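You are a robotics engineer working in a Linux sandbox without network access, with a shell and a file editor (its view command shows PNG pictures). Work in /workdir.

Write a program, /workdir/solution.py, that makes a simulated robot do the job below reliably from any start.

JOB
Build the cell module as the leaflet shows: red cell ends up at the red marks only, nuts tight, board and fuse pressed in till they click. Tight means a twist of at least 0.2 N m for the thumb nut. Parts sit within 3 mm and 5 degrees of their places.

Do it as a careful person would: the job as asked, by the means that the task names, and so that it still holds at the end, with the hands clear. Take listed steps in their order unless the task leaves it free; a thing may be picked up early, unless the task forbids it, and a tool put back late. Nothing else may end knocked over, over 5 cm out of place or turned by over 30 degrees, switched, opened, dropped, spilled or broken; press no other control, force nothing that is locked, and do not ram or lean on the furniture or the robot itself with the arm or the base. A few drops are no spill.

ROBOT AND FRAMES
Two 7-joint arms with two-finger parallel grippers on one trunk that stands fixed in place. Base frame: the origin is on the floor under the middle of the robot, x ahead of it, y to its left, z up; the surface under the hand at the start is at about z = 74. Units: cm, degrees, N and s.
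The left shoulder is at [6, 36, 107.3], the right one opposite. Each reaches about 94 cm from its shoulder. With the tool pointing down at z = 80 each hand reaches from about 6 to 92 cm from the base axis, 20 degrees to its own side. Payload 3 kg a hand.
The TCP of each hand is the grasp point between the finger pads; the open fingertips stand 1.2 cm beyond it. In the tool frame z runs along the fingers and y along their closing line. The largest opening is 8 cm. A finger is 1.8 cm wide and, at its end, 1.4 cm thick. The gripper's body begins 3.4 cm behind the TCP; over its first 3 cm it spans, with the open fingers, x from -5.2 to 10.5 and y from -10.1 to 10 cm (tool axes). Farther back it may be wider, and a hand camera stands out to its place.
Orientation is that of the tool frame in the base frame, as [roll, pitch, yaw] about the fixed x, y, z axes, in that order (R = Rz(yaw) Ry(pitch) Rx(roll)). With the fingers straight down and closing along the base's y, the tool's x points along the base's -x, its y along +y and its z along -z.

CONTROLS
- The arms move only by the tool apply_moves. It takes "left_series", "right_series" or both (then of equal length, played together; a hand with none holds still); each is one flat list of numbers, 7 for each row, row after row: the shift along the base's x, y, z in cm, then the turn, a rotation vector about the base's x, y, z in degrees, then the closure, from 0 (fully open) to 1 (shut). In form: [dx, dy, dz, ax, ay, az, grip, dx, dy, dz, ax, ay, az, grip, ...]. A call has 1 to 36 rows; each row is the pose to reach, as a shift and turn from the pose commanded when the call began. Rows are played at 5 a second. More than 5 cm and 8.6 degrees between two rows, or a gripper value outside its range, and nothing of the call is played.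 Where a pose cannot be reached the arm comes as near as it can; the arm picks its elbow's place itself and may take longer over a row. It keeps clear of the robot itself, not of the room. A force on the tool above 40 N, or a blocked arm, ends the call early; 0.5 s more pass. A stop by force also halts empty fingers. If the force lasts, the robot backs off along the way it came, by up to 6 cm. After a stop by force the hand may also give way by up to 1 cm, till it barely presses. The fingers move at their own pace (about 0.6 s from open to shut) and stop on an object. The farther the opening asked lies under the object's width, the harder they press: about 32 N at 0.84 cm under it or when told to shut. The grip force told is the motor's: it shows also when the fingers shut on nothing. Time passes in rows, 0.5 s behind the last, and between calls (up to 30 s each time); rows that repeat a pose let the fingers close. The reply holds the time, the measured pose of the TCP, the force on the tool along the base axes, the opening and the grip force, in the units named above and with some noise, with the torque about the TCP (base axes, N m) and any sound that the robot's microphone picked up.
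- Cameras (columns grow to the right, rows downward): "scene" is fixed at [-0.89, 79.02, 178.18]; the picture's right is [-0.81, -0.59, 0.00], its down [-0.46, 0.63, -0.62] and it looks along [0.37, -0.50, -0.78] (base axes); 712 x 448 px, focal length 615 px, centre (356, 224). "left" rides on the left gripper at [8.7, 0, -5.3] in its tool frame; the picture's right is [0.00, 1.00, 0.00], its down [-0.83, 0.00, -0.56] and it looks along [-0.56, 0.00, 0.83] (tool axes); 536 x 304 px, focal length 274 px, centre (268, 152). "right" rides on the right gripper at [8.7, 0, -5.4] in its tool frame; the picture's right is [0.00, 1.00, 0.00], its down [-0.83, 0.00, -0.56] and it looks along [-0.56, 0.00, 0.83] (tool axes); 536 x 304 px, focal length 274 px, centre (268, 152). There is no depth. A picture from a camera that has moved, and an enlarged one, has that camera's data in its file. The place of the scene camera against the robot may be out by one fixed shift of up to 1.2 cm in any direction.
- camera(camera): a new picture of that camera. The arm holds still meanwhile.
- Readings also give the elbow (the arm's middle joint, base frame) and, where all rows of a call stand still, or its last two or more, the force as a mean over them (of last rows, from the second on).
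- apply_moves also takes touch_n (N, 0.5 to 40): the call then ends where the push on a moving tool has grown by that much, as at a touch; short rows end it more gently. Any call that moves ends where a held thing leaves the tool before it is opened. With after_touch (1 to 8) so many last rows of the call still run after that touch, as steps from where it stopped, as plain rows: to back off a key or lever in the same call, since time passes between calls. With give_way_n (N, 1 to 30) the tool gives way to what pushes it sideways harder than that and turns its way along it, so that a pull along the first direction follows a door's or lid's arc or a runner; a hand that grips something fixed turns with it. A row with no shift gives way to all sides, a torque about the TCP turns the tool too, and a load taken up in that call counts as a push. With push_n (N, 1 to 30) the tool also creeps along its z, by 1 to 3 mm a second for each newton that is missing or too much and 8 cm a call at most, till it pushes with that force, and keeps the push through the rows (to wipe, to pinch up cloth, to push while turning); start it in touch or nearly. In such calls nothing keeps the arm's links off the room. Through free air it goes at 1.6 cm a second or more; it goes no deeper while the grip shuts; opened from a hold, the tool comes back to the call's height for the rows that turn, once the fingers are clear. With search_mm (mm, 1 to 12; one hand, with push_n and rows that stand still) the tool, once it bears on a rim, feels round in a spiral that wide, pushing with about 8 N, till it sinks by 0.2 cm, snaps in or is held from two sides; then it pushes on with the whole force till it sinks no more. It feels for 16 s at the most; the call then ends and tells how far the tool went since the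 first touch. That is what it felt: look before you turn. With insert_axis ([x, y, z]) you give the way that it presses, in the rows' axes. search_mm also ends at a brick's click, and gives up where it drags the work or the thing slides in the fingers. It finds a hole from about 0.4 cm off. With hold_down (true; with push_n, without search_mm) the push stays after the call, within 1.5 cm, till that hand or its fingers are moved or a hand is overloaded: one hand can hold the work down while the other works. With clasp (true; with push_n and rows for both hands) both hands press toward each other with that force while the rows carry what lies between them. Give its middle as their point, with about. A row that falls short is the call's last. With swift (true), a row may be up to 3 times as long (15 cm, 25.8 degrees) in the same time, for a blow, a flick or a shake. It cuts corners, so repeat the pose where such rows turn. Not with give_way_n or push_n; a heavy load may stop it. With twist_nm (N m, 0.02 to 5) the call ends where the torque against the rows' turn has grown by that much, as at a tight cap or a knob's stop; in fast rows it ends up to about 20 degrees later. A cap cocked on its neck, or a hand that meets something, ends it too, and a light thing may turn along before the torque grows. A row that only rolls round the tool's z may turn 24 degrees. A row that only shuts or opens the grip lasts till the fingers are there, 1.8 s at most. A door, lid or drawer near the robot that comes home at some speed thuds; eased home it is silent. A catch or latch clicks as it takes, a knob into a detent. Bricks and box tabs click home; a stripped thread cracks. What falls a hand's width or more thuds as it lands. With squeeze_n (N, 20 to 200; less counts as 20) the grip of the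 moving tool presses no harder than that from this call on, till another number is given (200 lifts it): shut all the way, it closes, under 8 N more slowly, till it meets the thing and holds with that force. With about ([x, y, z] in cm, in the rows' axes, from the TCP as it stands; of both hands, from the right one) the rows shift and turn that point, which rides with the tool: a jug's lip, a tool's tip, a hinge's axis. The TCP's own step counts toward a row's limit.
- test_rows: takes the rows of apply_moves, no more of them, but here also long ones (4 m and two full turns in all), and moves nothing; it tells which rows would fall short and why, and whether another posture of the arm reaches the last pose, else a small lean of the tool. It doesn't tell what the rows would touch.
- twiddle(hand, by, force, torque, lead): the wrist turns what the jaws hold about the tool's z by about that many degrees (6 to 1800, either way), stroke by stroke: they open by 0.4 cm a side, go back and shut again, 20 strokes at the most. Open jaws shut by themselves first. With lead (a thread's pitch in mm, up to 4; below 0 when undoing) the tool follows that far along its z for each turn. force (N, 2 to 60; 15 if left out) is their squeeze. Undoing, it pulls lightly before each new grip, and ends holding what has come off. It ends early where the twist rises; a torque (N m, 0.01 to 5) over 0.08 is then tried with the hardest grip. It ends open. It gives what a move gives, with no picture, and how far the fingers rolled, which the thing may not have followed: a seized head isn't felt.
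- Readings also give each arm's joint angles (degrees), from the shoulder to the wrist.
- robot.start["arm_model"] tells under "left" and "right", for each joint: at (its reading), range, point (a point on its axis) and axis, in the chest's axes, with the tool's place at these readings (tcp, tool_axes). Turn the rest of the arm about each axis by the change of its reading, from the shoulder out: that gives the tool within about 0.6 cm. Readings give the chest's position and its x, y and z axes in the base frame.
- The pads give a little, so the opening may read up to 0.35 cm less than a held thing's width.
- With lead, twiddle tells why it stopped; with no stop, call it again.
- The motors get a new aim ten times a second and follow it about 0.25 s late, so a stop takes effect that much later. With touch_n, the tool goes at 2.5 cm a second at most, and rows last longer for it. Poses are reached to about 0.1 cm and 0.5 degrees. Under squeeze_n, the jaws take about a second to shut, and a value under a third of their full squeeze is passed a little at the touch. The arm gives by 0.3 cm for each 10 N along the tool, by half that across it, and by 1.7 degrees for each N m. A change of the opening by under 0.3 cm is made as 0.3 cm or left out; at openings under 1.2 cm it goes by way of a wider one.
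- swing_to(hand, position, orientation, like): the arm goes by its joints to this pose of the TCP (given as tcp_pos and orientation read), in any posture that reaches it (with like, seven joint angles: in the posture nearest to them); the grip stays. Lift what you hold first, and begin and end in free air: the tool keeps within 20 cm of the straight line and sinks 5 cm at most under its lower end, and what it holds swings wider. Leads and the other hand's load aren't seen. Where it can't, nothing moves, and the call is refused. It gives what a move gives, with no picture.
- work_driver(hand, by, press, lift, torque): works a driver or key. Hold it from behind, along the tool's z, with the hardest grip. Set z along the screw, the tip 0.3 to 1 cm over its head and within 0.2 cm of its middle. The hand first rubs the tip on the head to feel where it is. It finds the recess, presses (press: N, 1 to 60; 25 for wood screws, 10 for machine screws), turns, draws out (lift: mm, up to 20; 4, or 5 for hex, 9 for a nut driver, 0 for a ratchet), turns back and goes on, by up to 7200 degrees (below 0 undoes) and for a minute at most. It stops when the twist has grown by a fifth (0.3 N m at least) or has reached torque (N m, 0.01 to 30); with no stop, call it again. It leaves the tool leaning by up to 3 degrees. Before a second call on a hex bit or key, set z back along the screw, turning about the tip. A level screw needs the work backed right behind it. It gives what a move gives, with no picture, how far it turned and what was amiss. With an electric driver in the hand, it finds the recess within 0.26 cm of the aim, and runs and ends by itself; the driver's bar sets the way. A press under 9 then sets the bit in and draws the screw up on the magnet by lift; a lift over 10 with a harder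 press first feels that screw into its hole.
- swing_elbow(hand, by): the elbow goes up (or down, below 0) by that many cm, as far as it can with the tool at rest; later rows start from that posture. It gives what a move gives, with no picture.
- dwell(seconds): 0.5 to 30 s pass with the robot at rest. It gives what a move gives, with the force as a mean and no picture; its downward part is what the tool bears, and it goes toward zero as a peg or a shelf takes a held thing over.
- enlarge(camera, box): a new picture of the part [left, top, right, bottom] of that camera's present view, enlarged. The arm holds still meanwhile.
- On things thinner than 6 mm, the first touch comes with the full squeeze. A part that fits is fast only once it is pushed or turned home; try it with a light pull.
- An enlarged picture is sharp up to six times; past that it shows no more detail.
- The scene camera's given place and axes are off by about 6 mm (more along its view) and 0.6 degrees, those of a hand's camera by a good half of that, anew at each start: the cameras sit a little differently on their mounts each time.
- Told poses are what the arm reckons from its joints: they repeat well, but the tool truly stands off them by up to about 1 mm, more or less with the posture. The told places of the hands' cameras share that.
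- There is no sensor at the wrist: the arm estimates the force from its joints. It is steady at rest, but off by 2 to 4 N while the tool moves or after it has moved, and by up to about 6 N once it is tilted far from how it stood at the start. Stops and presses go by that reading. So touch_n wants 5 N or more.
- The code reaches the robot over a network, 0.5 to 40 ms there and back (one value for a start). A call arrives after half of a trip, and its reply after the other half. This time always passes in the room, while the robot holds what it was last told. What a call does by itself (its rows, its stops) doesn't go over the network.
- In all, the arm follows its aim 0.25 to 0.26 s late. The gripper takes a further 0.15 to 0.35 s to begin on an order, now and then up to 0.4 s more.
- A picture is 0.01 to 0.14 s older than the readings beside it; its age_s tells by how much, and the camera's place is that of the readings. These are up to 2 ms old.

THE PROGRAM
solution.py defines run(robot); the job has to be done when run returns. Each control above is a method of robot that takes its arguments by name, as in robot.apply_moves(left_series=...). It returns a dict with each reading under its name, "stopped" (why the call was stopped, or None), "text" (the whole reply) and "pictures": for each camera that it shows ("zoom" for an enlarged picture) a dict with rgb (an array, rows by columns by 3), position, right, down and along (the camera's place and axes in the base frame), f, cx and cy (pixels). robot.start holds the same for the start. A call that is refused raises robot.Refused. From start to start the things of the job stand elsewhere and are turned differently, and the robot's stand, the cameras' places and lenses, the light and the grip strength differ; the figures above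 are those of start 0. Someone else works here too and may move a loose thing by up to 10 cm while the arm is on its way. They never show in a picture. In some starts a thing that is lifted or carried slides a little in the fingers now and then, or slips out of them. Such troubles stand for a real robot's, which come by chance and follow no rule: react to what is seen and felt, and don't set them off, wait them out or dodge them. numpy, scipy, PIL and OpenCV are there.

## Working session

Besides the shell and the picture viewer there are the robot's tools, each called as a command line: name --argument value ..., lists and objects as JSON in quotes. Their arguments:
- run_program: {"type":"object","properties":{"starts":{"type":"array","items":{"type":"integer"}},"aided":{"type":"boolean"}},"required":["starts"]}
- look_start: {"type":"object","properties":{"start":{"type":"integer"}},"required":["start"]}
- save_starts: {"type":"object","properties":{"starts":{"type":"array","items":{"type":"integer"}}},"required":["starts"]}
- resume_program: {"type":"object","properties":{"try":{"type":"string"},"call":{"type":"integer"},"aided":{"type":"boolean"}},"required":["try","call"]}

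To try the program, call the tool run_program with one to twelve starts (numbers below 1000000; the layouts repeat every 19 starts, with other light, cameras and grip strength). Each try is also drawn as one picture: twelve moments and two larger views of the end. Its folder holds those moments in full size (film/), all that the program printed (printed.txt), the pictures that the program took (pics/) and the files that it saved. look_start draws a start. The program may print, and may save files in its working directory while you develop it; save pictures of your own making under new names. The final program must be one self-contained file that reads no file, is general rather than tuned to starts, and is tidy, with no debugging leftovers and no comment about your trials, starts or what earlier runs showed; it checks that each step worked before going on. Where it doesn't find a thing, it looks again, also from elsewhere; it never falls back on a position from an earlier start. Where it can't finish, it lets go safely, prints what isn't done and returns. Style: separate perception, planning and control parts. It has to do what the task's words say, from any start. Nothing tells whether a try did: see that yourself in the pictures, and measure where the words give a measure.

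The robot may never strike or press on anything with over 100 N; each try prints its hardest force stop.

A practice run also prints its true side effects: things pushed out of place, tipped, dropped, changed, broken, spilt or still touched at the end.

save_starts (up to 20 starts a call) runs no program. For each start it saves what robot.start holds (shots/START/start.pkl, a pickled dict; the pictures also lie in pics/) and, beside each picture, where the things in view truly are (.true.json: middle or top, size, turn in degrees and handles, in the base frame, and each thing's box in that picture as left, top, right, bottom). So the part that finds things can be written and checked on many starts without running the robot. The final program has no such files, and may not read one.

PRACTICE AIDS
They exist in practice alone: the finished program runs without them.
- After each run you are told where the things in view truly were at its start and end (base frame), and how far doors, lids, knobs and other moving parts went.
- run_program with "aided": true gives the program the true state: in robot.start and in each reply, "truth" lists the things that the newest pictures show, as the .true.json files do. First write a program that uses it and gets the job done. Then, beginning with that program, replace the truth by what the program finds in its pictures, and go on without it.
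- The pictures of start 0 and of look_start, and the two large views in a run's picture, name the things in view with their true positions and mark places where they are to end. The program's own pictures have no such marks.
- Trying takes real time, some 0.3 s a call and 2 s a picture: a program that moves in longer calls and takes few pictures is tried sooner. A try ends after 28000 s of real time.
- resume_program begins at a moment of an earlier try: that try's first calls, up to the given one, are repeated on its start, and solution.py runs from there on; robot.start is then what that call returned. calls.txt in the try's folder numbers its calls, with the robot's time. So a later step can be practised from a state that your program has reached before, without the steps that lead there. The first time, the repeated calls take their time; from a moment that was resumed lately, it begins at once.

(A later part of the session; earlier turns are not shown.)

```bash
cd /workdir; cat src/50_plan.py
```

```text
# ======================================================================================
# Planning
# ======================================================================================

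DOWN = turn(y=180)
TIP = 1.2  # how far the fingertips stand beyond the TCP
RELEASE = 0.45  # how much wider than a thing the fingers open to let it go
TRAVEL_Z = TABLE_Z + 12.0  # the hands and their loads travel above this
RESTING = np.array([-17.0, 6.0, 0.0, 106.0, 0.0, 68.0, -17.0])  # joint angles with the hand high and to the side
UPRIGHT = np.array([-17.0, 0.0, 0.0, 112.0, 0.0, 68.0, -17.0])  # the same with the first and third axes in line
CAMERA = shift(8.665, 0.0, -5.365) @ turn(y=-34.2) @ turn(z=90)  # a hand camera in its tool frame


@functools.lru_cache(maxsize=None)
def hand_shape(opening):
    return Shape(hand_prisms(opening, margin=0.15))


@functools.lru_cache(maxsize=None)
def finger_shape(opening):
    """The fingers as they hide things in the hand's own pictures."""
    return Shape(finger_prisms(opening, margin=0.2))


def hand_at(pose, opening):
    return Body(hand_shape(round(opening, 1)), pose)


def lowest(body):
    return apply(body.pose, body.shape.wire)[:, 2].min()


def clearance(scene, body, *without, most=1.0):
    """The gap between a body and everything else but the table, up to most."""
    points = apply(body.pose, body.shape.wire)
    low, high = points.min(0) - most, points.max(0) + most
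    gap = most
    for other in scene.things(*without) + scene.room:
        corners = outline(other)
        if (corners.min(0) < high).all() and (corners.max(0) > low).all():
            gap = separation(body, other, gap)
            if gap < 0:
                break
    return gap


def swing_and_yaw(pose):
    """Splits a tool pose into a level rotation vector, its tilt, and the yaw of the upright tool."""
    axis = np.cross(-UP, pose[:3, 2])
    swing = unit(axis) * (180.0 - tilt_of(pose))
    return swing, yaw_of(inverse(turn(*swing)) @ pose @ DOWN)


class Reach:
    """A rough model of an arm, to rank poses before the robot is asked about them."""

    WRIST, OFFSET, UPPER_ARM, FOREARM, MOST = 20.7, 8.8, 32.7, 39.3, 70.0

    def __init__(self, model, chest):
        self.shoulder = np.array(model["point"][0]) + chest
        self.sense = np.sign(np.dot(model["axis"][6], model["tool_axes"][2]))
        self.middle = -np.mean(model["range"][6]) * self.sense
        self.half_range = np.ptp(model["range"][6]) / 2
        self.model, self.chest = model, chest

    def tool_at(self, joints):
        """The tool pose at these joint angles."""
        model, pose = self.model, shift(*self.model["tcp"])
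        pose[:3, :3] = Rotation.from_matrix(np.transpose(model["tool_axes"])).as_matrix()
        for point, axis, angle in reversed(list(zip(model["point"], model["axis"], joints - model["at"]))):
            pose = shift(*point) @ turn(*angle * unit(axis)) @ shift(*np.negative(point)) @ pose
        return shift(*self.chest) @ pose

    def posture(self, pose):
        """With the elbow at its highest: the line from the shoulder to the wrist, how far the tool is bent
        down from the forearm, and how far the last joint stands from the middle of its range."""
        aside = unit(apply(inverse(pose), self.shoulder) * [1, 1, 0])
        line = apply(pose, self.OFFSET * aside - self.WRIST * UP) - self.shoulder
        stretch, along = length(line), unit(line)
        part = (stretch ** 2 + self.UPPER_ARM ** 2 - self.FOREARM ** 2) / (2 * stretch)
        upper_arm = part * along + np.sqrt(max(self.UPPER_ARM ** 2 - part ** 2, 0.0)) * unit(UP - along * along[2])
        plane = np.array([-UP, unit(line * [1, 1, 0])])
        bend = heading(plane @ (line - upper_arm)) - heading(plane @ pose[:3, 2]) - 12.0
        return line, bend, wrap(heading(apply(inverse(pose), self.shoulder + upper_arm)) - self.middle)

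    def roll(self, pose):
        return self.posture(pose)[2]

    def strain(self, pose):
        """From 0 for an easy pose to infinity for one out of reach."""
        line, bend, roll = self.posture(pose)
        nearest, farthest = length(np.maximum(line, [-np.inf, -np.inf, 0.0])), length(line)  # on the way down to it
        if nearest < 22.0 or farthest > self.MOST or abs(roll) > self.half_range - 12:
            return np.inf
        return (max(farthest - 62.0, 29.0 - nearest, 0.0) / 5) ** 2 + (max(10 - bend, 0.0) / 20) ** 2 + (roll / 150) ** 4

    def line(self, start, end, step=3.0, turn_step=12.0, eased=False):
        """Poses from start to end; the tool turns the way round that keeps the last joint in its range."""
        (swing, yaw), (last_swing, last_yaw) = swing_and_yaw(start), swing_and_yaw(end)
        round_shoulder = wrap(heading(end[:3, 3] - self.shoulder) - heading(start[:3, 3] - self.shoulder))
        expected = self.roll(end) - self.roll(start) + round_shoulder
        spin = expected + wrap(last_yaw - yaw - expected)
        size = max(length(end[:3, 3] - start[:3, 3]) / step, (abs(spin) + length(last_swing - swing)) / turn_step)
        if eased:
            count = int(size + 2.5)
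            speeds = np.minimum(np.minimum(np.arange(count), np.arange(count)[::-1]) * 0.4 + 0.3, 1.0)
            while speeds.sum() < size:
                speeds = np.insert(speeds, len(speeds) // 2, 1.0)
        else:
            speeds = np.ones(int(size) + 1)
        return [shift(*(start[:3, 3] + part * (end[:3, 3] - start[:3, 3]))) @ turn(*(swing + part * (last_swing - swing)))
                @ turn(z=yaw + part * spin) @ DOWN for part in np.cumsum(speeds) / speeds.sum()]


Load = namedtuple("Load", "shape hold")  # hold is its pose in the tool frame


def moving_bodies(pose, opening, load):
    return [hand_at(pose, opening)] + ([Body(load.shape, pose @ load.hold)] if load else [])


def above(pose, opening, load=None):
    """The pose, lifted straight up to the height for travel."""
    return raised(pose, max(0.0, TRAVEL_Z - min(lowest(body) for body in moving_bodies(pose, opening, load))))


def routes(scene, reach, start, end, opening, load=None):
    """Lists of corners that lead from start to end clear of everything: up, across and down."""
    first, last = above(start, opening, load), above(end, opening, load)
    first_gap, last_gap = (min(clearance(scene, body) for body in moving_bodies(pose, opening, load)) for pose in (first, last))
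    if last_gap < 0:
        return
    wanted = min(first_gap, last_gap) - 0.2
    for lift, back in ((0, 0), (4, 0), (0, 12), (9, 0), (6, 16), (16, 0), (16, 16)):
        corners = [raised(first, lift), raised(last, lift)]
        if back:
            across = reach.line(*corners)
            corners.insert(1, shift(x=-back) @ across[len(across) // 2])
        samples = [pose for one, other in zip(corners, corners[1:]) for pose in reach.line(one, other, 2.5, 15.0)]
        bodies = [body for pose in samples for body in moving_bodies(pose, opening, load)]
        if all(lowest(body) > TRAVEL_Z - 2.5 and clearance(scene, body) >= wanted for body in bodies):
            yield corners + [end]


def view_pose(target, distance, yaw, lean):
    """The tool pose from which the hand camera looks at a point from that far."""
    camera = tool_pose([0, 0, 0], yaw, lean) @ CAMERA
    return tool_pose(target - distance * camera[:3, 2] - camera[:3, 3], yaw, lean)


def before_plain_ground(scene, pose, load):
    """The pose and some beside it; first those at which the camera sees the fewest like things behind the load."""
    def clutter(option):
        eye = (option @ CAMERA)[:3, 3]
        rays = unit(apply(option @ load.hold, 1.25 * load.shape.wire) - eye)
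        return sum(np.isfinite(thing.shape.cast(apply(inverse(thing.pose), eye), rays @ thing.pose[:3, :3])[0]).sum()
                   for thing in scene.things() if thing.shape is load.shape)

    return sorted((shift(*aside * pose[:3, 1] * [1, 1, 0]) @ pose for aside in (0, 3, -3, 5, -5, 8, -8)), key=clutter)


def off_table(tool, width):
    """The tool pose, lifted as far as the fingertips need to clear the table."""
    tips = list(itertools.product((-0.9, 0.9), (-width / 2 - 1.7, width / 2 + 1.7), (TIP,)))
    return raised(tool, max(0.0, TABLE_Z + 0.12 - apply(tool, tips)[:, 2].min()))


class Grip(namedtuple("Grip", "point along width spin lean askew roll aside cost", defaults=[0.0] * 6)):
    """A way to take a thing. The TCP goes to a point of it, and the tool's yaw stands spin degrees from its
    axis number along. Gripped askew, the thing turns to the pads; aside moves the TCP along the tool's x and up."""

    def on(self, pose):
        yaw = self.spin + self.askew + (0.0 if self.along is None else heading(pose[:3, self.along]))
        tool = tool_pose(apply(pose, self.point), yaw) @ shift(self.aside, 0.0, -1.6 * abs(self.aside))
        return off_table(tool @ turn(x=self.roll) @ turn(y=self.lean), self.width)

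    def opening(self):
        """How wide the fingers stand on the way down."""
        askew = np.radians(abs(self.askew))
        return min(8.0, self.width / np.cos(askew) + 1.8 * np.tan(askew) + 0.7)


WIDTHS = {CELL: 2 * CELL_RADIUS, NUT: 2 * NUT_RADIUS, BAR: BAR_WIDTH, BOARD: BOARD_WIDTH,
          SHORT_STRIP: STRIP_WIDTH, LONG_STRIP: STRIP_WIDTH, FUSE: FUSE_WIDTH}


def upright_grips(thing):
    """Grips from above on a thing that stands as it will be mounted."""
    kind = thing.kind
    if not kind.symmetry:
        height = np.sign(thing.pose[2, 2]) * (CELL_LENGTH / 2 - 0.15) if kind is CELL else TIP + 0.25
        return [Grip((0, 0, height), None, WIDTHS[kind], spin) for spin in range(-180, 180, 15)]
    if kind is FUSE:
        return [Grip((0, 0, FUSE_HEIGHT - 0.3), 0, FUSE_THICKNESS, spin) for spin in (0, 180)]
    places, height = {BAR: ((0, 2, -2), 0.13), BOARD: ((0, 1, -1), 0.13),
                      SHORT_STRIP: ((0, 2, -2), 0.72), LONG_STRIP: ((0, 2, -2, 7.7), 0.72)}[kind]
    plain_end = 1.0 if kind is BOARD else 0.0  # the camera measures the board best by its connector
    return [Grip((x, 0, TIP + height), 0, WIDTHS[kind], spin, cost=abs(x) / 4 + cost)
            for x in places for spin, cost in ((0, 0.0), (180, plain_end))]


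def righting_grips(thing, end):
    """Slanted grips on a lying cell or fuse, after which it can be turned with that end (1 or -1) up."""
    tilt = np.degrees(np.arccos(end * thing.pose[2, 2]))
    places, most = ((2.4, 1.2), (48, 30)) if thing.kind is CELL else ((1.8,), (50, 32))
    if thing.kind is CELL and tilt < 60:
        places = (CELL_LENGTH / 2 - 0.15, *places)
    return [Grip((0, 0, end * z), 2, WIDTHS[thing.kind], spin + (180 if end < 0 else 0), sense * min(tilt, lean), cost=number / 2)
            for number, z in enumerate(places) for spin, sense, lean in zip((0, 180), (1, -1), most)]


def shifting_grips(thing):
    """All grips that can take a thing out of a tight spot and put it down elsewhere as it lies."""
    kind, width = thing.kind, WIDTHS[thing.kind]
    if not is_lying(thing) and (kind is FUSE or not kind.symmetry):
        return [grip._replace(lean=lean, cost=abs(lean) / 20) for grip in upright_grips(thing) for lean in (0, 25, -20)]
    if kind is CELL:
        along, points = 2, [(0, 0, z) for z in (0, 1.3, -1.3, 2.6, -2.6)]
    elif kind is FUSE:
        along, points = 2, [(0, 0, 1.0), (0, 0, 1.6)]
    else:
        reach = min(kind.shape.high[0] - 1.0, 7.0)
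        along, points = 0, [(x, 0, TIP) for x in np.linspace(-reach, reach, 5)]
    askews = (0, 11, -11, 22, -22) if kind is FUSE else (0, 15, -15, 30, -30, 42, -42)
    grips = [Grip(point, along, width, spin, lean, askew, roll)
             for point, spin, lean, askew, roll in itertools.product(
                 points, (0, 180), (0, 22, -22, 45), askews, (0, 12, -12) if kind is CELL else (0,))]
    if kind is CELL:
        grips += [Grip((0, 0, 0), 2, CELL_LENGTH, spin, lean, askew, 0, aside)
                  for spin, lean, askew, aside in itertools.product(
                      (90, -90), (0, 12, -12, 24, -24), (0, 8, -8), (0, 0.3, -0.3, 0.6, -0.6))]
    if kind is FUSE:
        grips += [Grip((0, 0, (FUSE_HEIGHT - BLADE_LENGTH) / 2), 2, FUSE_HEIGHT + BLADE_LENGTH, spin, 0, askew)
                  for spin, askew in itertools.product((90, -90), askews)]
    return [grip._replace(cost=length(np.multiply(grip.point, [1, 0, kind is CELL])) / 3 + abs(grip.askew) / 12 + abs(grip.lean) / 25
                          + abs(grip.roll) / 8 + 2 * abs(grip.aside) + 0.5 * (grip.spin % 180 != 0)) for grip in grips]


def fastening_grips(thing):
    """Where the hand goes to tighten a nut, or to press on the top of another part."""
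    if thing.kind is NUT:
        return upright_grips(thing)
    return [Grip((0, 0, thing.shape.high[2] + TIP + 0.4), 0, 0.0, spin) for spin in range(-180, 180, 90)]


def held_pose(thing, grip, tool):
    """The thing's pose in the tool frame once the pads have centred and squared it."""
    hold = inverse(tool) @ thing.pose
    point = apply(hold, grip.point)
    if thing.kind.symmetry or abs(hold[1, 2]) > 0.75:
        axis = hold[:3, np.abs(hold[1, :3]).argmax()]
        square = aligning(axis, axis * [0, 1, 0])
    else:
        square = aligning(hold[:3, 2], hold[:3, 2] * [1, 0, 1])
    return shift(*point * [1, 0, 1]) @ square @ shift(*-point) @ hold


def tool_for(kind, goal, hold, near):
    """The tool pose, of those like near, that puts the held thing at its goal."""
    if kind.symmetry:
        options = [goal @ turn(z=spin) @ inverse(hold) for spin in range(0, 360, kind.symmetry)]
        return min(options, key=lambda pose: length(rotation_between(near, pose)))
    turned = aligning((near @ hold)[:3, 2], goal[:3, 2]) @ near
    return shift(*(goal[:3, 3] - (turned @ hold)[:3, 3])) @ turned


def tools_for(kind, goal, hold, step=15):
    """All tool poses that put the held thing at its goal."""
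    first = goal @ inverse(hold)
    if not kind.symmetry and abs(goal[2, 2]) > 0.9:
        goal = shift(*goal[:3, 3]) @ turn(z=wrap(yaw_of(goal) - swing_and_yaw(first)[1])) @ shift(*-goal[:3, 3]) @ goal
    return [goal @ turn(z=spin) @ inverse(hold) for spin in range(0, 360, kind.symmetry or step)]


def levelled(thing):
    """The thing as it would rest on a level top at the origin, turned as little as it takes."""
    pose = shift(*-thing.position) @ thing.pose
    if thing.kind is CELL and is_lying(thing):
        pose = aligning(pose[:3, 2], pose[:3, 2] * [1, 1, 0]) @ pose
    else:
        axis = np.abs(pose[2, :3]).argmax()
        pose = aligning(pose[:3, axis] * np.sign(pose[2, axis]), UP) @ pose
    return raised(pose, -lowest(Body(thing.shape, pose)))


class Seat(namedtuple("Seat", "name kind support relative entry catch", defaults=[0.0])):
    """The place of a part, relative to its support. The part first meets that entry cm above its place.
    One that has to be turned or pressed home rests catch cm above it until then."""

    def holder(self, scene):
        return scene.base if self.support is BASE else scene.stand if self.support is STAND else scene.mounted_of(BAR)[0]

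    def is_open(self, scene):
        """Whether its support is there and nothing is mounted in it."""
        return bool(scene.empty([self]) and (self.support is not BAR or scene.mounted_of(BAR)))

    def pose(self, scene):
        return self.holder(scene).pose @ self.relative

    def errors(self, scene, thing):
        """The distance and the angle by which a part is off this seat."""
        goal = self.pose(scene)
        away = thing.position - goal[:3, 3]
        away[2] -= 0.0 if thing.fast else np.clip(away[2], 0.0, self.catch)
        if not self.kind.symmetry:
            return length(away), tilt_of(inverse(goal) @ thing.pose)
        return length(away), min(length(rotation_between(goal @ turn(z=spin), thing.pose))
                                 for spin in range(0, 360, self.kind.symmetry))


IN_STAND = Seat("fuse in its stand", FUSE, STAND, shift(z=STAND_TOP), BLADE_LENGTH)


def assembly_order(base, shoulder):
    """The seats in the leaflet's order. Each row is filled toward the shoulder, so that the camera sees the next pocket."""
    pockets = sorted(POCKETS, key=lambda pocket: (pocket.y, -length(apply(base.pose, [pocket.x, 0, 0]) - shoulder)))
    cells = [Seat(f"cell {round(x / PITCH) + 4} of the {'long' if y < 0 else 'short'} row", CELL, BASE,
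                  shift(x, y, CELL_FOOT + CELL_LENGTH / 2) @ turn(x=0 if red_up else 180), POCKET_RIM - CELL_FOOT)
             for x, y, red_up in pockets]
    strip_z = BAR_Z - STRIP_HEIGHT
    nut_z = BAR_Z + BAR_HEIGHT
    return cells + [
        Seat("blue strip", SHORT_STRIP, BASE, shift(-PITCH / 2, ROW_Y, strip_z), 0.6),
        Seat("orange strip", LONG_STRIP, BASE, shift(0.0, -ROW_Y, strip_z), 0.6),
        Seat("clamp bar", BAR, BASE, shift(z=BAR_Z), STUD_TOP - BAR_Z),
        Seat("first nut", NUT, BAR, shift(-STUD_X, 0.0, BAR_HEIGHT), STUD_TOP - nut_z, 0.6),
        Seat("second nut", NUT, BAR, shift(STUD_X, 0.0, BAR_HEIGHT), STUD_TOP - nut_z, 0.6),
        Seat("board", BOARD, BAR, shift(BOARD_X, 0.0, PAD_TOP), 0.6, 0.15),
        Seat("fuse", FUSE, BAR, shift(HOLDER_X, 0.0, HOLDER_TOP) @ turn(z=90), BLADE_LENGTH, 0.5)]


def unfinished(scene, seats):
    """The seats that still need work, step by step; within a step, all parts are put on before any is made fast."""
    slack = [thing.seat for thing in scene.mounted if thing.seat.catch and not thing.fast]
    steps = [seat.kind for seat in seats]
    return sorted(scene.empty(seats) + slack, key=lambda seat: steps.index(seat.kind))


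Pick = namedtuple("Pick", "cost arm grip pose hold")
Move = namedtuple("Move", "cost arm thing grip pick place goal seat")  # seat is None for a spot on the table


class Planner:
    """Chooses the arm, the grip and the poses for moving a thing."""

    LEAST_GAP = 0.05

    def __init__(self, scene, arms, failed):
        self.scene, self.arms, self.failed, self.gaps = scene, arms, failed, {}

    def cost(self, arm, pose, opening, thing):
        """How awkward a pose of the hand is; infinite where it is out of reach or touches something."""
        strain = arm.reach.strain(pose)
        if strain == np.inf:
            return strain
        key = (thing, round(opening, 1), *np.round(pose[:3].ravel(), 2))
        if key not in self.gaps:
            hand = hand_at(pose, opening)
            self.gaps[key] = clearance(self.scene, hand, thing, most=0.6) if lowest(hand) > TABLE_Z else -1.0
        gap = self.gaps[key]
        return strain + 6 * (0.6 - gap) ** 2 if gap > self.LEAST_GAP else np.inf

    def picks(self, thing, grips, most=16):
        """The best ways to take the thing, some for each arm."""
        picks = []
        for arm in self.arms:
            own = []
            for grip in sorted(grips, key=lambda one: one.cost):
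                if len(own) >= most and grip.cost > own[most - 1].cost:
                    break
                pose = grip.on(thing.pose)
                across = max(0.0, -np.sign(arm.reach.shoulder[1]) * pose[1, 3])
                tries = sum(move.arm is arm and length(offset_from(move.pick, pose) / [1, 1, 1, 20, 20, 20]) < 0.6
                            for move in self.failed)
                cost = grip.cost + self.cost(arm, pose, grip.opening(), thing) + across / 10 + 0.5 * arm.parked + tries ** 2
                if cost < np.inf and separation(hand_at(pose, grip.opening()), thing) > 0:
                    own = sorted([*own, Pick(cost, arm, grip, pose, held_pose(thing, grip, pose))], key=lambda pick: pick.cost)
            picks += own[:most]
        return picks

    def places(self, arm, thing, hold, width, goal):
        """(cost, pose) for each pose of the hand that sets the held thing at its goal."""
        for pose in tools_for(thing.kind, goal, hold):
            lifted = off_table(pose, width)
            if tilt_of(pose) > 115 and lifted[2, 3] - pose[2, 3] < 0.35:
                cost = self.cost(arm, lifted, width + RELEASE, thing)
                if cost < np.inf:
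                    yield cost + (180 - tilt_of(pose)) / 60, lifted

    def moves(self, thing, picks, goal, seat=None):
        moves = []
        for cost, arm, grip, pick, hold in picks:
            for more, place in self.places(arm, thing, hold, grip.width, goal):
                turning = abs(arm.reach.roll(place) - arm.reach.roll(pick)) / 300
                if thing.kind is not CELL or not seat or abs(place[:3, 0] @ self.scene.base.pose[:3, 0]) > 0.99:
                    moves.append(Move(cost + more + turning, arm, thing, grip, pick, place, goal, seat))
        return moves

    def free_spots(self, thing, room, most):
        """Points of the table with that much room round them, those near the thing and the module first."""
        scene = self.scene
        xs, ys = (np.arange(low + room + 1, high - room - 1, 2.0) for low, high in zip(scene.low, scene.high))
        spots = np.array(list(itertools.product(xs, ys))).reshape(-1, 2)
        taken = np.vstack([apply(other.pose, other.shape.wire[::3])[:, :2] for other in scene.things(thing)])
        gaps = cKDTree(taken).query(spots)[0]
        away = np.linalg.norm(spots - (thing.position[:2] + scene.base.position[:2]) / 2, axis=1)
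        chosen = []
        for index in np.argsort(away / 8 - np.minimum(gaps, 9)):
            spot = spots[index]
            if gaps[index] > room and spot[0] < scene.leaflet.position[0] - room and all(length(spot - other) > 5 for other in chosen):
                chosen.append(spot)
        return chosen[:most]

    def table_goals(self, thing, rest, most=8):
        """Poses on free parts of the table in which the thing rests in that way."""
        turns = [0] if not thing.kind.symmetry and abs(rest[2, 2]) > 0.9 else sorted(range(-150, 181, 30), key=abs)
        for (x, y), yaw in itertools.product(self.free_spots(thing, 4.0, most), turns):
            goal = flat_pose(x, y, yaw) @ rest
            body = Body(thing.shape, goal)
            corners = outline(body)[:, :2]
            on_table = (corners > self.scene.low + 2).all() and (corners < self.scene.high - 2).all()
            if on_table and clearance(self.scene, body, thing, most=2.0) >= 2.0:
                yield goal

    def shifting(self, thing, seat):
        """(grips, goals, seat) for putting the thing elsewhere as it rests; a cell with the wrong end up is laid down."""
        if thing.kind is CELL and seat and thing.pose[2, 2] * seat.relative[2, 2] < 0 and not is_lying(thing):
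            grips = [grip._replace(point=np.multiply(grip.point, 0.7), lean=-42) for grip in upright_grips(thing)]
            return grips, self.table_goals(thing, CELL.rests[2]), None
        return shifting_grips(thing), self.table_goals(thing, levelled(thing)), None

    def righting(self, thing, seat):
        """(grips, goals, seat) for standing up a lying cell on the table, or the fuse in its stand."""
        if is_lying(thing) and thing.kind is FUSE and self.scene.stand:
            return righting_grips(thing, 1), [IN_STAND.pose(self.scene)], IN_STAND
        if is_lying(thing) and thing.kind is CELL:
            end = np.sign(seat.relative[2, 2])
            return righting_grips(thing, end), self.table_goals(thing, CELL.rests[int(end < 0)]), None
        return [], [], None

    def first_moves(self, thing, seat, stages, held=()):
        """Moves that begin a way through the stages to the seat. held is the pick of a thing already in a hand."""
        if not stages:
            goal = seat.pose(self.scene)
            grips = upright_grips(thing) if thing.pose[:3, 2] @ goal[:3, 2] > 0.9 else []
            if thing.kind in (CELL, FUSE) and is_lying(thing):
                grips = righting_grips(thing, np.sign(goal[2, 2]))
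            return self.moves(thing, held or self.picks(thing, grips), goal, seat)
        grips, goals, stop = stages[0](thing, seat)
        start, picks, found = thing.pose, held or self.picks(thing, grips), []
        for goal in goals if picks else ():
            thing.pose = goal
            after = [move.cost for move in self.first_moves(thing, seat, stages[1:])] if seat else [0.0]
            thing.pose = start
            moves = after and self.moves(thing, picks, goal, stop)
            if moves:
                found.append([move._replace(cost=move.cost + min(after)) for move in moves])
            if len(found) >= 8:
                break
        return sum(found, [])

    def ways(self, things, seat, held=()):
        """Lists of moves that take one of the things toward the seat; the first lists get there in the fewest moves."""
        for stages in ((), (self.righting,), (self.shifting,), (self.shifting, self.righting)):
            for group in (things[:3], things[3:]):
                yield [move for thing in group for move in self.first_moves(thing, seat, stages, held)]

    def clearing(self, things, held=()):
        """Moves that only put one of the things on a free part of the table."""
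        yield [move for thing in things for move in self.first_moves(thing, None, (self.shifting,), held)]

    def choices(self, seat, start_over=False):
        """Lists of moves toward filling the seat, the best first. What lies in the way is dealt with before."""
        goal, blocking = seat.pose(self.scene), self.scene.in_the_way()
        things = sorted((thing for thing in self.scene.loose if thing.kind is seat.kind),
                        key=lambda thing: length(thing.position - goal[:3, 3]))
        fitting = [thing for thing in things if thing.pose[:3, 2] @ goal[:3, 2] > -0.9]
        held = [Pick(0.0, arm, arm.grip, arm.pose, arm.hold) for arm in self.arms if arm.load]
        if held:
            load = held[0].arm.load
            going_on = load.kind is seat.kind and not start_over and not blocking
            lists = [self.ways([load] if going_on else [], seat, held), self.clearing([load], held)]
        else:
            lists = [self.ways([thing for thing in fitting if blocking == [thing]], seat), self.clearing(blocking),
                     self.ways(fitting or things, seat)]
        return (sorted(moves, key=lambda move: move.cost) for moves in itertools.chain(*lists) if moves)
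```

```bash
cd /workdir; cat src/40_scene.py; cat dev/h_common.py dev/h2.py dev/log.sh
```

```text
OVER_SEATS = Shape([box(-11.3, 11.3, -3.3, 3.3, 1.5, 14.0, "unknown")])


class Scene:
    """What is known of the table and the things on it."""

    def __init__(self):
        self.low = self.high = None
        self.room, self.loose, self.mounted = [], [], {}
        self.leaflet = self.base = self.tray = self.stand = None

    def set_table(self, low, high):
        """Keeps the hands off the wall behind the table and off whatever stands beside it."""
        self.low, self.high = low, high
        zones = [box(high[0] + 0.5, high[0] + 20, low[1] - 20, high[1] + 20, 0, 60, "unknown"),
                 box(low[0], high[0], low[1] - 25, low[1] - 3.4, 0, 12, "unknown"),
                 box(low[0], high[0], high[1] + 3.4, high[1] + 25, 0, 8, "unknown")]
        self.room = [Body(Shape([zone]), shift(z=TABLE_Z)) for zone in zones]

    def things(self, *without):
        fixed = [self.leaflet, self.base, self.tray, self.stand]
        return [thing for thing in [*fixed, *self.mounted, *self.loose] if thing and thing not in without]

    def mount(self, thing, seat):
        thing.pose, thing.seat = seat.pose(self), seat
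        self.mounted[thing] = inverse(self.base.pose) @ thing.pose

    def empty(self, seats):
        return [seat for seat in seats if not any(thing.seat is seat for thing in self.mounted)]

    def unmount(self, thing):
        del self.mounted[thing]
        thing.seat = None
        self.loose.append(thing)

    def in_the_way(self):
        """The loose things that reach into the room over the seats."""
        room = Body(OVER_SEATS, self.base.pose)
        return [thing for thing in self.loose if separation(thing, room) < 0]

    def note_places(self):
        """Keeps the mounted parts where they were measured on the base; the pockets tell that best for the cells."""
        self.mounted = {thing: thing.seat.relative if thing.kind is CELL else inverse(self.base.pose) @ thing.pose
                        for thing in self.mounted}
        self.keep_together(self.base)

    def keep_together(self, leader):
        """Moves the whole module along with one of its parts."""
        self.base.pose = leader.pose @ inverse(self.mounted.get(leader, np.eye(4)))
        for thing, relative in self.mounted.items():
            thing.pose = self.base.pose @ relative

    def mounted_of(self, kind):
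        return [thing for thing in self.mounted if thing.kind is kind]

    def floor(self, pose):
        """The height over the table of what a thing would stand on there."""
        on_tray = self.tray and (np.abs(apply(inverse(self.tray.pose), pose[:3, 3])[:2]) < TRAY.shape.high[:2]).all()
        return TRAY_FLOOR if on_tray else 0.0

    def module_kind(self, vague=()):
        """The base with all that is mounted on it, as one kind. The edges of the vague kinds are left out."""
        prisms = [prism._replace(pose=relative @ prism.pose, sharp=prism.sharp and thing.kind not in vague)
                  for thing, relative in self.mounted.items() for prism in thing.shape.prisms]
        return Kind("module", BASE.shape.prisms + prisms, spacing=0.25) if prisms else BASE

    def read_frame(self, pictures):
        """Finds the table, the leaflet and the module. Gives the search, to go on with."""
        finder = Finder(pictures)
        self.set_table(*finder.find_table())
        self.leaflet, module = (next(iter(finder.find(kind, 1)), None) for kind in (LEAFLET, self.module_kind()))
        if not self.leaflet or not module:
            raise Lost("the base" if self.leaflet else "the leaflet")
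        self.base = Thing(BASE, module.pose)
        self.keep_together(self.base)
        return finder

    def read(self, pictures, held=()):
        """Finds everything anew that is neither mounted nor held."""
        finder = self.read_frame(pictures)
        self.tray = next(iter(finder.find(TRAY, 1)), None)
        before, self.loose = self.loose, []
        for kind in (BAR, LONG_STRIP, SHORT_STRIP, CELL, BOARD, STAND, FUSE, NUT):
            guesses = [self.stand.pose @ shift(z=STAND_TOP)] if kind is FUSE and self.stand else []
            guesses += [thing.pose for thing in before if thing.kind is kind and not thing.astray]
            found = finder.find(kind, self.missing(kind, held), self.floor, guesses) if self.missing(kind, held) else []
            if kind is STAND:
                self.stand = next(iter(found), None)
            else:
                self.loose += found
        print("   shares", np.array([agreement(pictures, [thing], self.things()) for thing in self.loose]))  #D
        doubtful = [thing for thing in self.loose if agreement(pictures, [thing], self.things()) < 0.55]
        self.loose = [thing for thing in self.loose if thing not in doubtful]
        finder = self.finder(pictures)
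        for kind in PARTS:
            for _ in range(self.missing(kind, held)):
                thing = finder.find_astray(kind, [thing for thing in doubtful if thing.kind is kind and thing not in self.loose])
                self.loose += [thing] if thing else []

    def missing(self, kind, held):
        return kind.count - sum(thing.kind is kind for thing in [*self.mounted, *self.loose, *held])

    def finder(self, pictures, *without):
        """A search in which the known things are already drawn."""
        finder = Finder(pictures)
        finder.narrow(self.low, self.high)
        for thing in self.things(*without):
            finder.add(thing, screen=thing is self.leaflet)
        return finder

    def strange_area(self, picture):
        """The largest patch of table, in square cm, that shows something where the scene has nothing."""
        canvas = Canvas(picture, stride=2)
        table_depth = canvas.depth.copy()
        for thing in self.things():
            canvas.draw(thing)
        spots = picture.on_level(canvas.pixels, TABLE_Z)[..., :2]
        bare = (canvas.depth == table_depth) & ((spots > self.low + 1) & (spots < self.high - 1)).all(-1) & (table_depth < 40)
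        bare = cv2.erode(np.uint8(bare), np.ones((7, 7), np.uint8))
        strange = cv2.morphologyEx(bare * (canvas.explained < 0.04), cv2.MORPH_OPEN, np.ones((3, 3), np.uint8))
        count, labels = cv2.connectedComponents(strange)
        areas = np.square(table_depth * canvas.stride / picture.focal)
        return max((areas[labels == label].sum() for label in range(1, count)), default=0.0)


# ---- dev harness
import pickle, time, traceback, base64, zlib
np.set_printoptions(precision=2, suppress=True, linewidth=200)
import builtins
_log = open('log.txt', 'a', buffering=1) if __name__ != 'solution_check' else None
def print(*a, **k): builtins.print(*a, **k, file=_log)
_jl = open('joints.txt', 'a', buffering=1) if __name__ != 'solution_check' else None
_fit, _count = fit, [0]
_nm = lambda b: getattr(getattr(b, 'kind', None), 'name', None)
_K = {k.name: k for k in list(globals().values()) if isinstance(k, Kind)}
def _pic(p):
    return dict(rgb=p.rgb, f=p.focal, cx=p.centre[0], cy=p.centre[1], position=p.told[:3, 3], right=p.told[:3, 0], down=p.told[:3, 1], along=p.told[:3, 2], mount=p.mount.pose, tool=p.riders[0].pose, open=-2 * p.riders[0].shape.low[1] - 5.4, riders=[(_nm(b), b.pose) for b in p.riders[1:]])
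def fit(pictures, spreads, others=(), reach=0.6, rounds=6, **k):
    before = {t: t.pose for t in spreads}
    share = _fit(pictures, spreads, others, reach, rounds, **k)
    if 0 < len(pictures) <= 3 and rounds > 6 or k:
        _count[0] += 1
        bodies = [t for t in spreads if isinstance(t, Body)]
        print('  [%d]' % _count[0], end='')
        pickle.dump(dict(pics=[_pic(p) for p in pictures],
                         free=[(_nm(b).replace('module', 'base'), before[b], b.pose, spreads[b]) for b in bodies], others=[(_nm(b), b.pose) for b in others if b not in bodies and _nm(b)], reach=reach), open('fit%03d.pkl' % _count[0], 'wb'))
    return share
class Counted:
    def __init__(self, robot, state=None):
        self._r, self.n, self.Refused = robot, 0, robot.Refused
        self.start = dict(robot.start)
        if state:
            self.start.update(state['start']); self.n = state['n']
    def __getattr__(self, name):
        def f(**k):
            self.n += 1
            r = getattr(self._r, name)(**k)
            self.last = r
            for sd in ('left', 'right'):
                if sd + '_elbow' in r and (k.get('hand') == sd or sd + '_series' in k) and name != 'test_rows': _jl.write('%d %s %s %s %s %s %s\n' % (self.n, name, sd, r[sd + '_joint angles'], r[sd + '_elbow'], r[sd + '_tcp_pos'], r[sd + '_orientation']))
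            if name == 'test_rows' and 'fall short' in r['text']: print('   call', self.n, 'test:', r['text'][:260])
            if r.get('stopped') or r.get('heard'): print('   call', self.n, name, 'STOP', (r.get('stopped') or '').replace('the force on the tool changed by as much as was asked; the commanded pose now lies on the row\'s line, as far along as the tool got', 'touch'), '| sound', r.get('heard'))
            return r
        return f
def save_state(job, robot, done):
    S = job.scene; T = lambda t: t and (t.kind.name, t.pose)
    p0 = robot.start['pictures']
    st = dict(measured=1, n=robot.n, done=done, low=S.low, high=S.high, fixed=[T(t) for t in (S.leaflet, S.base, S.tray, S.stand)], loose=[T(t) for t in S.loose], mounted=[T(t) for t in S.mounted], seats=[t.seat.name for t in S.mounted], fast=[t.fast for t in S.mounted], order=[t.name for t in job.seats],
              arms=[dict(mount=a.mount.pose, parked=a.parked, asked=a.asked, load=T(a.load), hold=a.hold, grip=a.grip and tuple(a.grip)) for a in job.arms],
              start=dict(arm_model=robot.start['arm_model'], pictures={k: dict(f=p0[k]['f'], position=[0,0,0], right=[1,0,0], down=[0,1,0], along=[0,0,1], rgb=np.zeros(p0[k]['rgb'].shape[:2] + (0,))) for k in ('left', 'right')}))
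    pickle.dump(st, open('state%04d.pkl' % robot.n, 'wb'))
def begin(robot):
    st = pickle.loads(zlib.decompress(base64.b64decode(STATE))) if 'STATE' in globals() else None
    robot = Counted(robot, st); job = Job(robot); S = job.scene
    if not st:
        return robot, job, 0
    T = lambda t: t and Thing(_K[t[0]], t[1])
    S.set_table(st['low'], st['high']); S.leaflet, S.base, S.tray, S.stand = map(T, st['fixed']); S.loose = list(map(T, st['loose']))
    N = {t.name: t for t in assembly_order(S.base, job.arms[0].reach.shoulder)}; job.seats = [N[n] for n in st['order']]
    for t, n in zip(st['mounted'], st['seats']):
        x = T(t); S.mount(x, N[n]); x.fast = st.get('fast', [False] * 30)[st['seats'].index(n)]
        if st.get('measured'): x.pose = t[1]; S.mounted[x] = inverse(S.base.pose) @ t[1]
    for a, d in zip(job.arms, st['arms']):
        a.read(robot.start)
        a.mount.pose, a.parked, a.asked, a.load, a.hold, a.grip = d['mount'], d['parked'], d['asked'], T(d['load']), d['hold'], d['grip'] and Grip(*d['grip'])
    return robot, job, st['done']
def run(robot):
    t0=time.time();robot,job,done=begin(robot);adv,rec,fas=job.advance,job.recover,job.fasten
    class Done(Exception): pass
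    def head(seat,tag):
        save_state(job,robot,0)
        k=[s.name for s in job.seats].index(seat.name)
        if k>=UPTO: raise Done
        print('==',k,tag,seat.name,'call',robot.n,'real %.0f'%(time.time()-t0))
    def advance(seat,**kw): head(seat,'');adv(seat,**kw)
    def fasten(seat): head(seat,'fasten');fas(seat)
    def recover(n):
        save_state(job,robot,-1);print('== recover',n,'call',robot.n);recs.append(n)
        if len(recs)>globals().get('MOSTREC',14): raise Done
        rec(n);print('   loose',[(t.kind.name,*np.round(t.position,1).tolist(),round(tilt_of(t.pose))) for t in job.scene.loose])
    recs=[];job.advance,job.recover,job.fasten=advance,recover,fasten
    if done<0: job.recover(1)
    if 'PRE' in globals(): PRE(job)
    try: job.build();save_state(job,robot,0);job.leave()
    except Done: pass
    builtins.print('END call',robot.n,'real %.0f'%(time.time()-t0),'recoveries',len(recs),[s.name for s in job.work_left()][:1])
#!/bin/bash
# log.sh RUNDIR [from-pattern [lines]]: the log without the long lists
f=$(ls runs/$1/log.txt runs/$1/printed.txt 2>/dev/null | head -1)
grep -v "^   loose\|^   shares" $f | sed 's/ hand would fall short//; s/(1 is at the shoulder)//; s/; another posture of the arm reaches the last pose/ AP/; s/ | sound None//; s/apply_moves //' | if [ -n "$2" ]; then grep -m1 -A${3:-30} -- "$2"; else cat; fi | cut -c1-${W:-170}
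```

```bash
cd /workdir; cat src/20_vision.py
```

```text
# ======================================================================================
# Perception: pictures and model fitting
# ======================================================================================

def colour_space(rgb):
    """Log colours as (damped brightness, red-green, yellow-blue): shadows change little in it."""
    mix = np.array([[0.35, 0.35, 0.35], [0.707, -0.707, 0.0], [0.408, 0.408, -0.816]], np.float32)
    return np.log(np.asarray(rgb, np.float32) + 14.0) @ mix.T


def shaded(paint, upward):
    """The colour of paints, given by index, on faces whose normals point that far upward."""
    return colour_space(PAINT_RGB[paint] * (0.55 + 0.45 * np.clip(upward, 0, 1))[..., None])


def nudged(pose, step):
    """The pose moved by a shift (cm) and a turn (degrees) in its own axes."""
    return pose @ shift(*step[:3]) @ turn(*step[3:])


def offset_from(origin, pose):
    relative = inverse(origin) @ pose
    return np.append(relative[:3, 3], rotation_between(np.eye(4), relative))


class Body:
    """A shape at a pose."""

    def __init__(self, shape, pose):
        self.shape, self.pose = shape, pose

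    @property
    def position(self):
        return self.pose[:3, 3]


def outline(body):
    """The corners of the box round a body."""
    return apply(body.pose, body.shape.bounds)


def separation(first, second, most=1.0):
    """The gap between two bodies, up to most; negative where they overlap."""
    if length(first.position - second.position) > first.shape.radius + second.shape.radius + most:
        return most
    return min(one.shape.clearance(apply(inverse(one.pose) @ other.pose, other.shape.wire), most)
               for one, other in ((first, second), (second, first)))


def doubt(pose, spreads, pivot=None):
    """Spreads along and about the outer axes as a covariance of steps in the pose's own axes."""
    effect = np.eye(6)
    if pivot is not None:
        effect[:3, 3:] = np.radians(np.cross(np.eye(3), pose[:3, 3] - pivot)).T
    effect = np.kron(np.eye(2), pose[:3, :3].T) @ effect
    return effect @ np.diag(np.square(spreads)) @ effect.T


class Lost(Exception):
    """Something is not where it was last seen."""


class Mount:
    """How a hand camera truly sits, as a pose relative to its told place."""

    def __init__(self):
        self.pose = np.eye(4)


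def told_pose(data):
    """Where a picture's camera is said to be; it looks along its z."""
    pose = shift(*data["position"])
    pose[:3, :3] = Rotation.from_matrix(np.column_stack([data["right"], data["down"], data["along"]])).as_matrix()
    return pose


class Picture:
    """A hand camera's picture, with the bodies that ride on the hand at that moment."""

    def __init__(self, data, mount, riders=()):
        self.rgb, self.mount, self.riders = np.asarray(data["rgb"]), mount, list(riders)
        self.focal, self.centre = float(data["f"]), np.array([data["cx"], data["cy"]], float)
        self.size = np.array(self.rgb.shape[1::-1])
        self.told = told_pose(data)
        self.colours = colour_space(self.rgb)
        self._blurred = {}

    @property
    def pose(self):
        return self.told @ self.mount.pose

    def project(self, points):
        local = apply(inverse(self.pose), points)
        return self.centre + self.focal * local[..., :2] / np.maximum(local[..., 2:], 1e-3)

    def rays(self, pixels):
        flat = (np.asarray(pixels, float) - self.centre) / self.focal
        return unit(np.concatenate([flat, np.ones_like(flat[..., :1])], -1)) @ self.pose[:3, :3].T

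    def on_level(self, pixels, z):
        """Where the pixels' rays meet the level plane at height z."""
        origin, rays = self.pose[:3, 3], self.rays(pixels)
        return origin + rays * (z - origin[2]) / np.minimum(rays[..., 2:], -1e-3)

    def shows(self, pixels, margin=0.0):
        return ((pixels > margin) & (pixels < self.size - margin)).all(-1)

    def sample(self, pixels, blur):
        blur = round(blur * 2) / 2
        if blur not in self._blurred:
            self._blurred[blur] = cv2.GaussianBlur(self.colours, (0, 0), blur)
        grid = (pixels - 0.5).astype(np.float32)
        return cv2.remap(self._blurred[blur], grid[..., 0], grid[..., 1], cv2.INTER_LINEAR,
                         borderMode=cv2.BORDER_REPLICATE)

    def trace(self, pixels, bodies):
        """What the model shows at the pixels: depth, paint and the upward part of the normal."""
        origin, rays = self.pose[:3, 3], self.rays(pixels)
        depth = (TABLE_Z - origin[2]) / np.minimum(rays[:, 2], -1e-3)
        paint, upward = np.full(len(rays), PAINT_INDEX["table"]), np.ones(len(rays))
        for body in [*bodies, *self.riders]:
            back = inverse(body.pose)
            its_depth, its_paint, normal = body.shape.cast(apply(back, origin), rays @ back[:3, :3].T)
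            nearer = its_depth < depth
            depth[nearer], paint[nearer] = its_depth[nearer], its_paint[nearer]
            upward[nearer] = normal[nearer] @ body.pose[2, :3]
        return depth, paint, upward


class Edges:
    """The edge points of a body that a picture should show, with the colour step across each."""

    MOST = 700

    def __init__(self, picture, body, others):
        self.picture, self.body = picture, body
        shape = body.shape
        eye = apply(inverse(body.pose), picture.pose[:3, 3])
        sight = eye - shape.points
        front_a, front_b = (sight * shape.face_a).sum(1) > 0, (sight * shape.face_b).sum(1) > 0
        chosen = np.nonzero(np.where(shape.upright, front_a != front_b, front_a | front_b))[0]
        chosen = chosen[picture.shows(picture.project(apply(body.pose, shape.points[chosen])), 4)]
        self.index = chosen[::len(chosen) // (2 * self.MOST) + 1]
        pixels, normals = self.locate()
        bodies = [body] + [other for other in others if other is not body]
        depth, paint, upward = picture.trace(np.vstack([pixels - 1.2 * normals, pixels + 1.2 * normals]), bodies)
        before, after = np.split(shaded(paint, upward), 2)
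        own_depth = np.linalg.norm(sight[self.index], axis=1)
        slack = 0.1 + 5 * own_depth / picture.focal + 0.6 * shape.upright[self.index]
        nearest = np.minimum(*np.split(depth, 2))
        touches = np.minimum(*np.split(np.abs(depth - np.tile(own_depth, 2)), 2)) < slack
        step = after - before
        step[np.logical_or(*np.split(paint == PAINT_INDEX["fins"], 2)), 0] = 0.0  # bare metal may be of any brightness
        vague, unknown = (np.logical_or(*np.split(flags, 2)) for flags in (VAGUE[paint], paint == PAINT_INDEX["unknown"]))
        known = ~vague | (~unknown & (np.linalg.norm(step[:, 1:], axis=1) > 0.35))
        usable = known & touches & (nearest > own_depth - slack) & (np.linalg.norm(step, axis=1) > 0.25)
        same_paint = np.equal(*np.split(paint, 2))
        self.index, self.step = self.index[usable], step[usable]
        self.trust = np.where(same_paint, 0.3, 1.0)[usable]

    def locate(self):
        shape, pose = self.body.shape, self.body.pose
        points = shape.points[self.index]
        pixels = self.picture.project(apply(pose, points))
        along = unit(self.picture.project(apply(pose, points + 0.01 * shape.tangents[self.index])) - pixels)
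        return pixels, along[:, ::-1] * [1, -1]

    def match(self, reach):
        """Looks across each edge point, up to reach pixels either way, for its colour step."""
        pixels, self.normals = self.locate()
        self.found, self.targets = np.zeros(len(pixels), bool), pixels
        if not len(pixels):
            return
        stride = max(0.5, reach / 16)
        offsets = np.arange(-np.ceil(reach / stride) - 2, np.ceil(reach / stride) + 3) * stride
        blur = max(1.0, stride)
        profile = self.picture.sample(pixels[:, None] + offsets[:, None] * self.normals[:, None], blur)
        slope = (profile[:, 2:] - profile[:, :-2]) * (2.5 * blur / (2 * stride))
        response = np.einsum("nkc,nc->nk", slope, unit(self.step))
        response *= np.clip(response / (np.linalg.norm(slope, axis=2) + 1e-6), 0, 1)
        left, middle, right = response[:, :-2], response[:, 1:-1], response[:, 2:]
        offsets = offsets[2:-2]
        enough = np.minimum(0.12 * np.linalg.norm(self.step, axis=1, keepdims=True), 0.1) + 0.02
        peaks = (middle >= left) & (middle > right) & (middle > enough)
        best = np.where(peaks, np.sqrt(np.abs(middle)) * np.exp(-0.5 * (offsets / reach) ** 2), 0).argmax(1)
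        pick = np.arange(len(best)), best
        bend = np.minimum(left[pick] - 2 * middle[pick] + right[pick], -1e-9)
        distance = offsets[best] + stride * np.clip(0.5 * (left[pick] - right[pick]) / bend, -1, 1)
        self.found, self.targets = peaks[pick], pixels + distance[:, None] * self.normals

    def errors(self):
        """The pixel errors of the matched points, and their slopes by a step of the body and of the camera."""
        points = self.body.shape.points[self.index]
        relative = inverse(self.picture.pose) @ self.body.pose
        seen = apply(relative, points)
        flat = seen[:, :2] / seen[:, 2:]
        error = ((self.targets - self.picture.centre - self.picture.focal * flat) * self.normals).sum(1)
        pull = np.column_stack([self.normals, -(self.normals * flat).sum(1)]) * self.picture.focal / seen[:, 2:]
        own_pull = pull @ relative[:3, :3]
        by_body = np.hstack([own_pull, np.radians(np.cross(points, own_pull))])
        return error, by_body, -np.hstack([pull, np.radians(np.cross(seen, pull))])

    def support(self, pixels=1.5):
        """Weight of the edge points that the picture confirms, and of all that it should show."""
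        self.match(2 * pixels)
        good = self.found & (np.abs(self.errors()[0]) < pixels)
        return self.trust[good].sum(), self.trust.sum()


def fit(pictures, spreads, others=(), reach=0.6, rounds=6, gauges=()):
    """Moves bodies and camera mounts until the models' edges lie on those in the pictures.

    spreads maps each thing that may move to the doubt about its present pose (three shifts, three
    turns, in its own axes); reach is how far off it may be at first. gauges are further pictures,
    each with a body whose pose is known. Returns the share of the expected edges that the pictures confirm.
    """
    things = list(spreads)
    bodies = [thing for thing in things if isinstance(thing, Body)]
    priors = [thing.pose for thing in things]
    stiffness = block_diag(*(np.linalg.inv(spread if np.ndim(spread) == 2 else np.diag(np.square(spread)))
                             for spread in spreads.values()))
    for number in range(rounds):
        if number % 2 == 0:
            sets = [Edges(picture, body, [*bodies, *others]) for picture in pictures for body in bodies]
            sets += [Edges(picture, body, ()) for picture, body in gauges]
        scales = []
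        for edges in sets:
            widest = max(3.0, reach * edges.picture.focal / length(edges.body.position - edges.picture.pose[:3, 3]))
            scales.append(widest * (3.0 / widest) ** min(1.0, number / max(1, rounds - 2)))
            edges.match(scales[-1])
        for softness in (0.6, 0.35, 0.2):
            matrix = stiffness.copy()
            vector = -stiffness @ np.concatenate([offset_from(p, t.pose) for p, t in zip(priors, things)])
            for edges, scale in zip(sets, scales):
                error, by_body, by_camera = edges.errors()
                slopes = np.zeros((len(error), 6 * len(things)))
                for thing in (edges.body, edges.picture.mount):
                    if thing in spreads:
                        slopes[:, 6 * things.index(thing):][:, :6] = by_body if thing is edges.body else by_camera
                weight = edges.found * edges.trust / (1 + (error / (softness * scale)) ** 2) ** 2 / (0.5 * scale) ** 2
                matrix += slopes.T @ (slopes * weight[:, None])
                vector += slopes.T @ (weight * error)
            for thing, step in zip(things, np.linalg.solve(matrix, vector).reshape(-1, 6)):
                thing.pose = nudged(thing.pose, step)
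    return agreement(pictures, bodies, others)


def agreement(pictures, bodies, others=(), tolerance=0.06):
    """The share of the bodies' expected edges that the pictures show within the tolerance."""
    confirmed, expected = 0.0, 0.0
    for picture, body in itertools.product(pictures, bodies):
        pixels = max(1.2, tolerance * picture.focal / length(body.position - picture.pose[:3, 3]))
        good, total = Edges(picture, body, [*bodies, *others]).support(pixels)
        confirmed, expected = confirmed + good, expected + total
    return confirmed / max(expected, 15.0)
```

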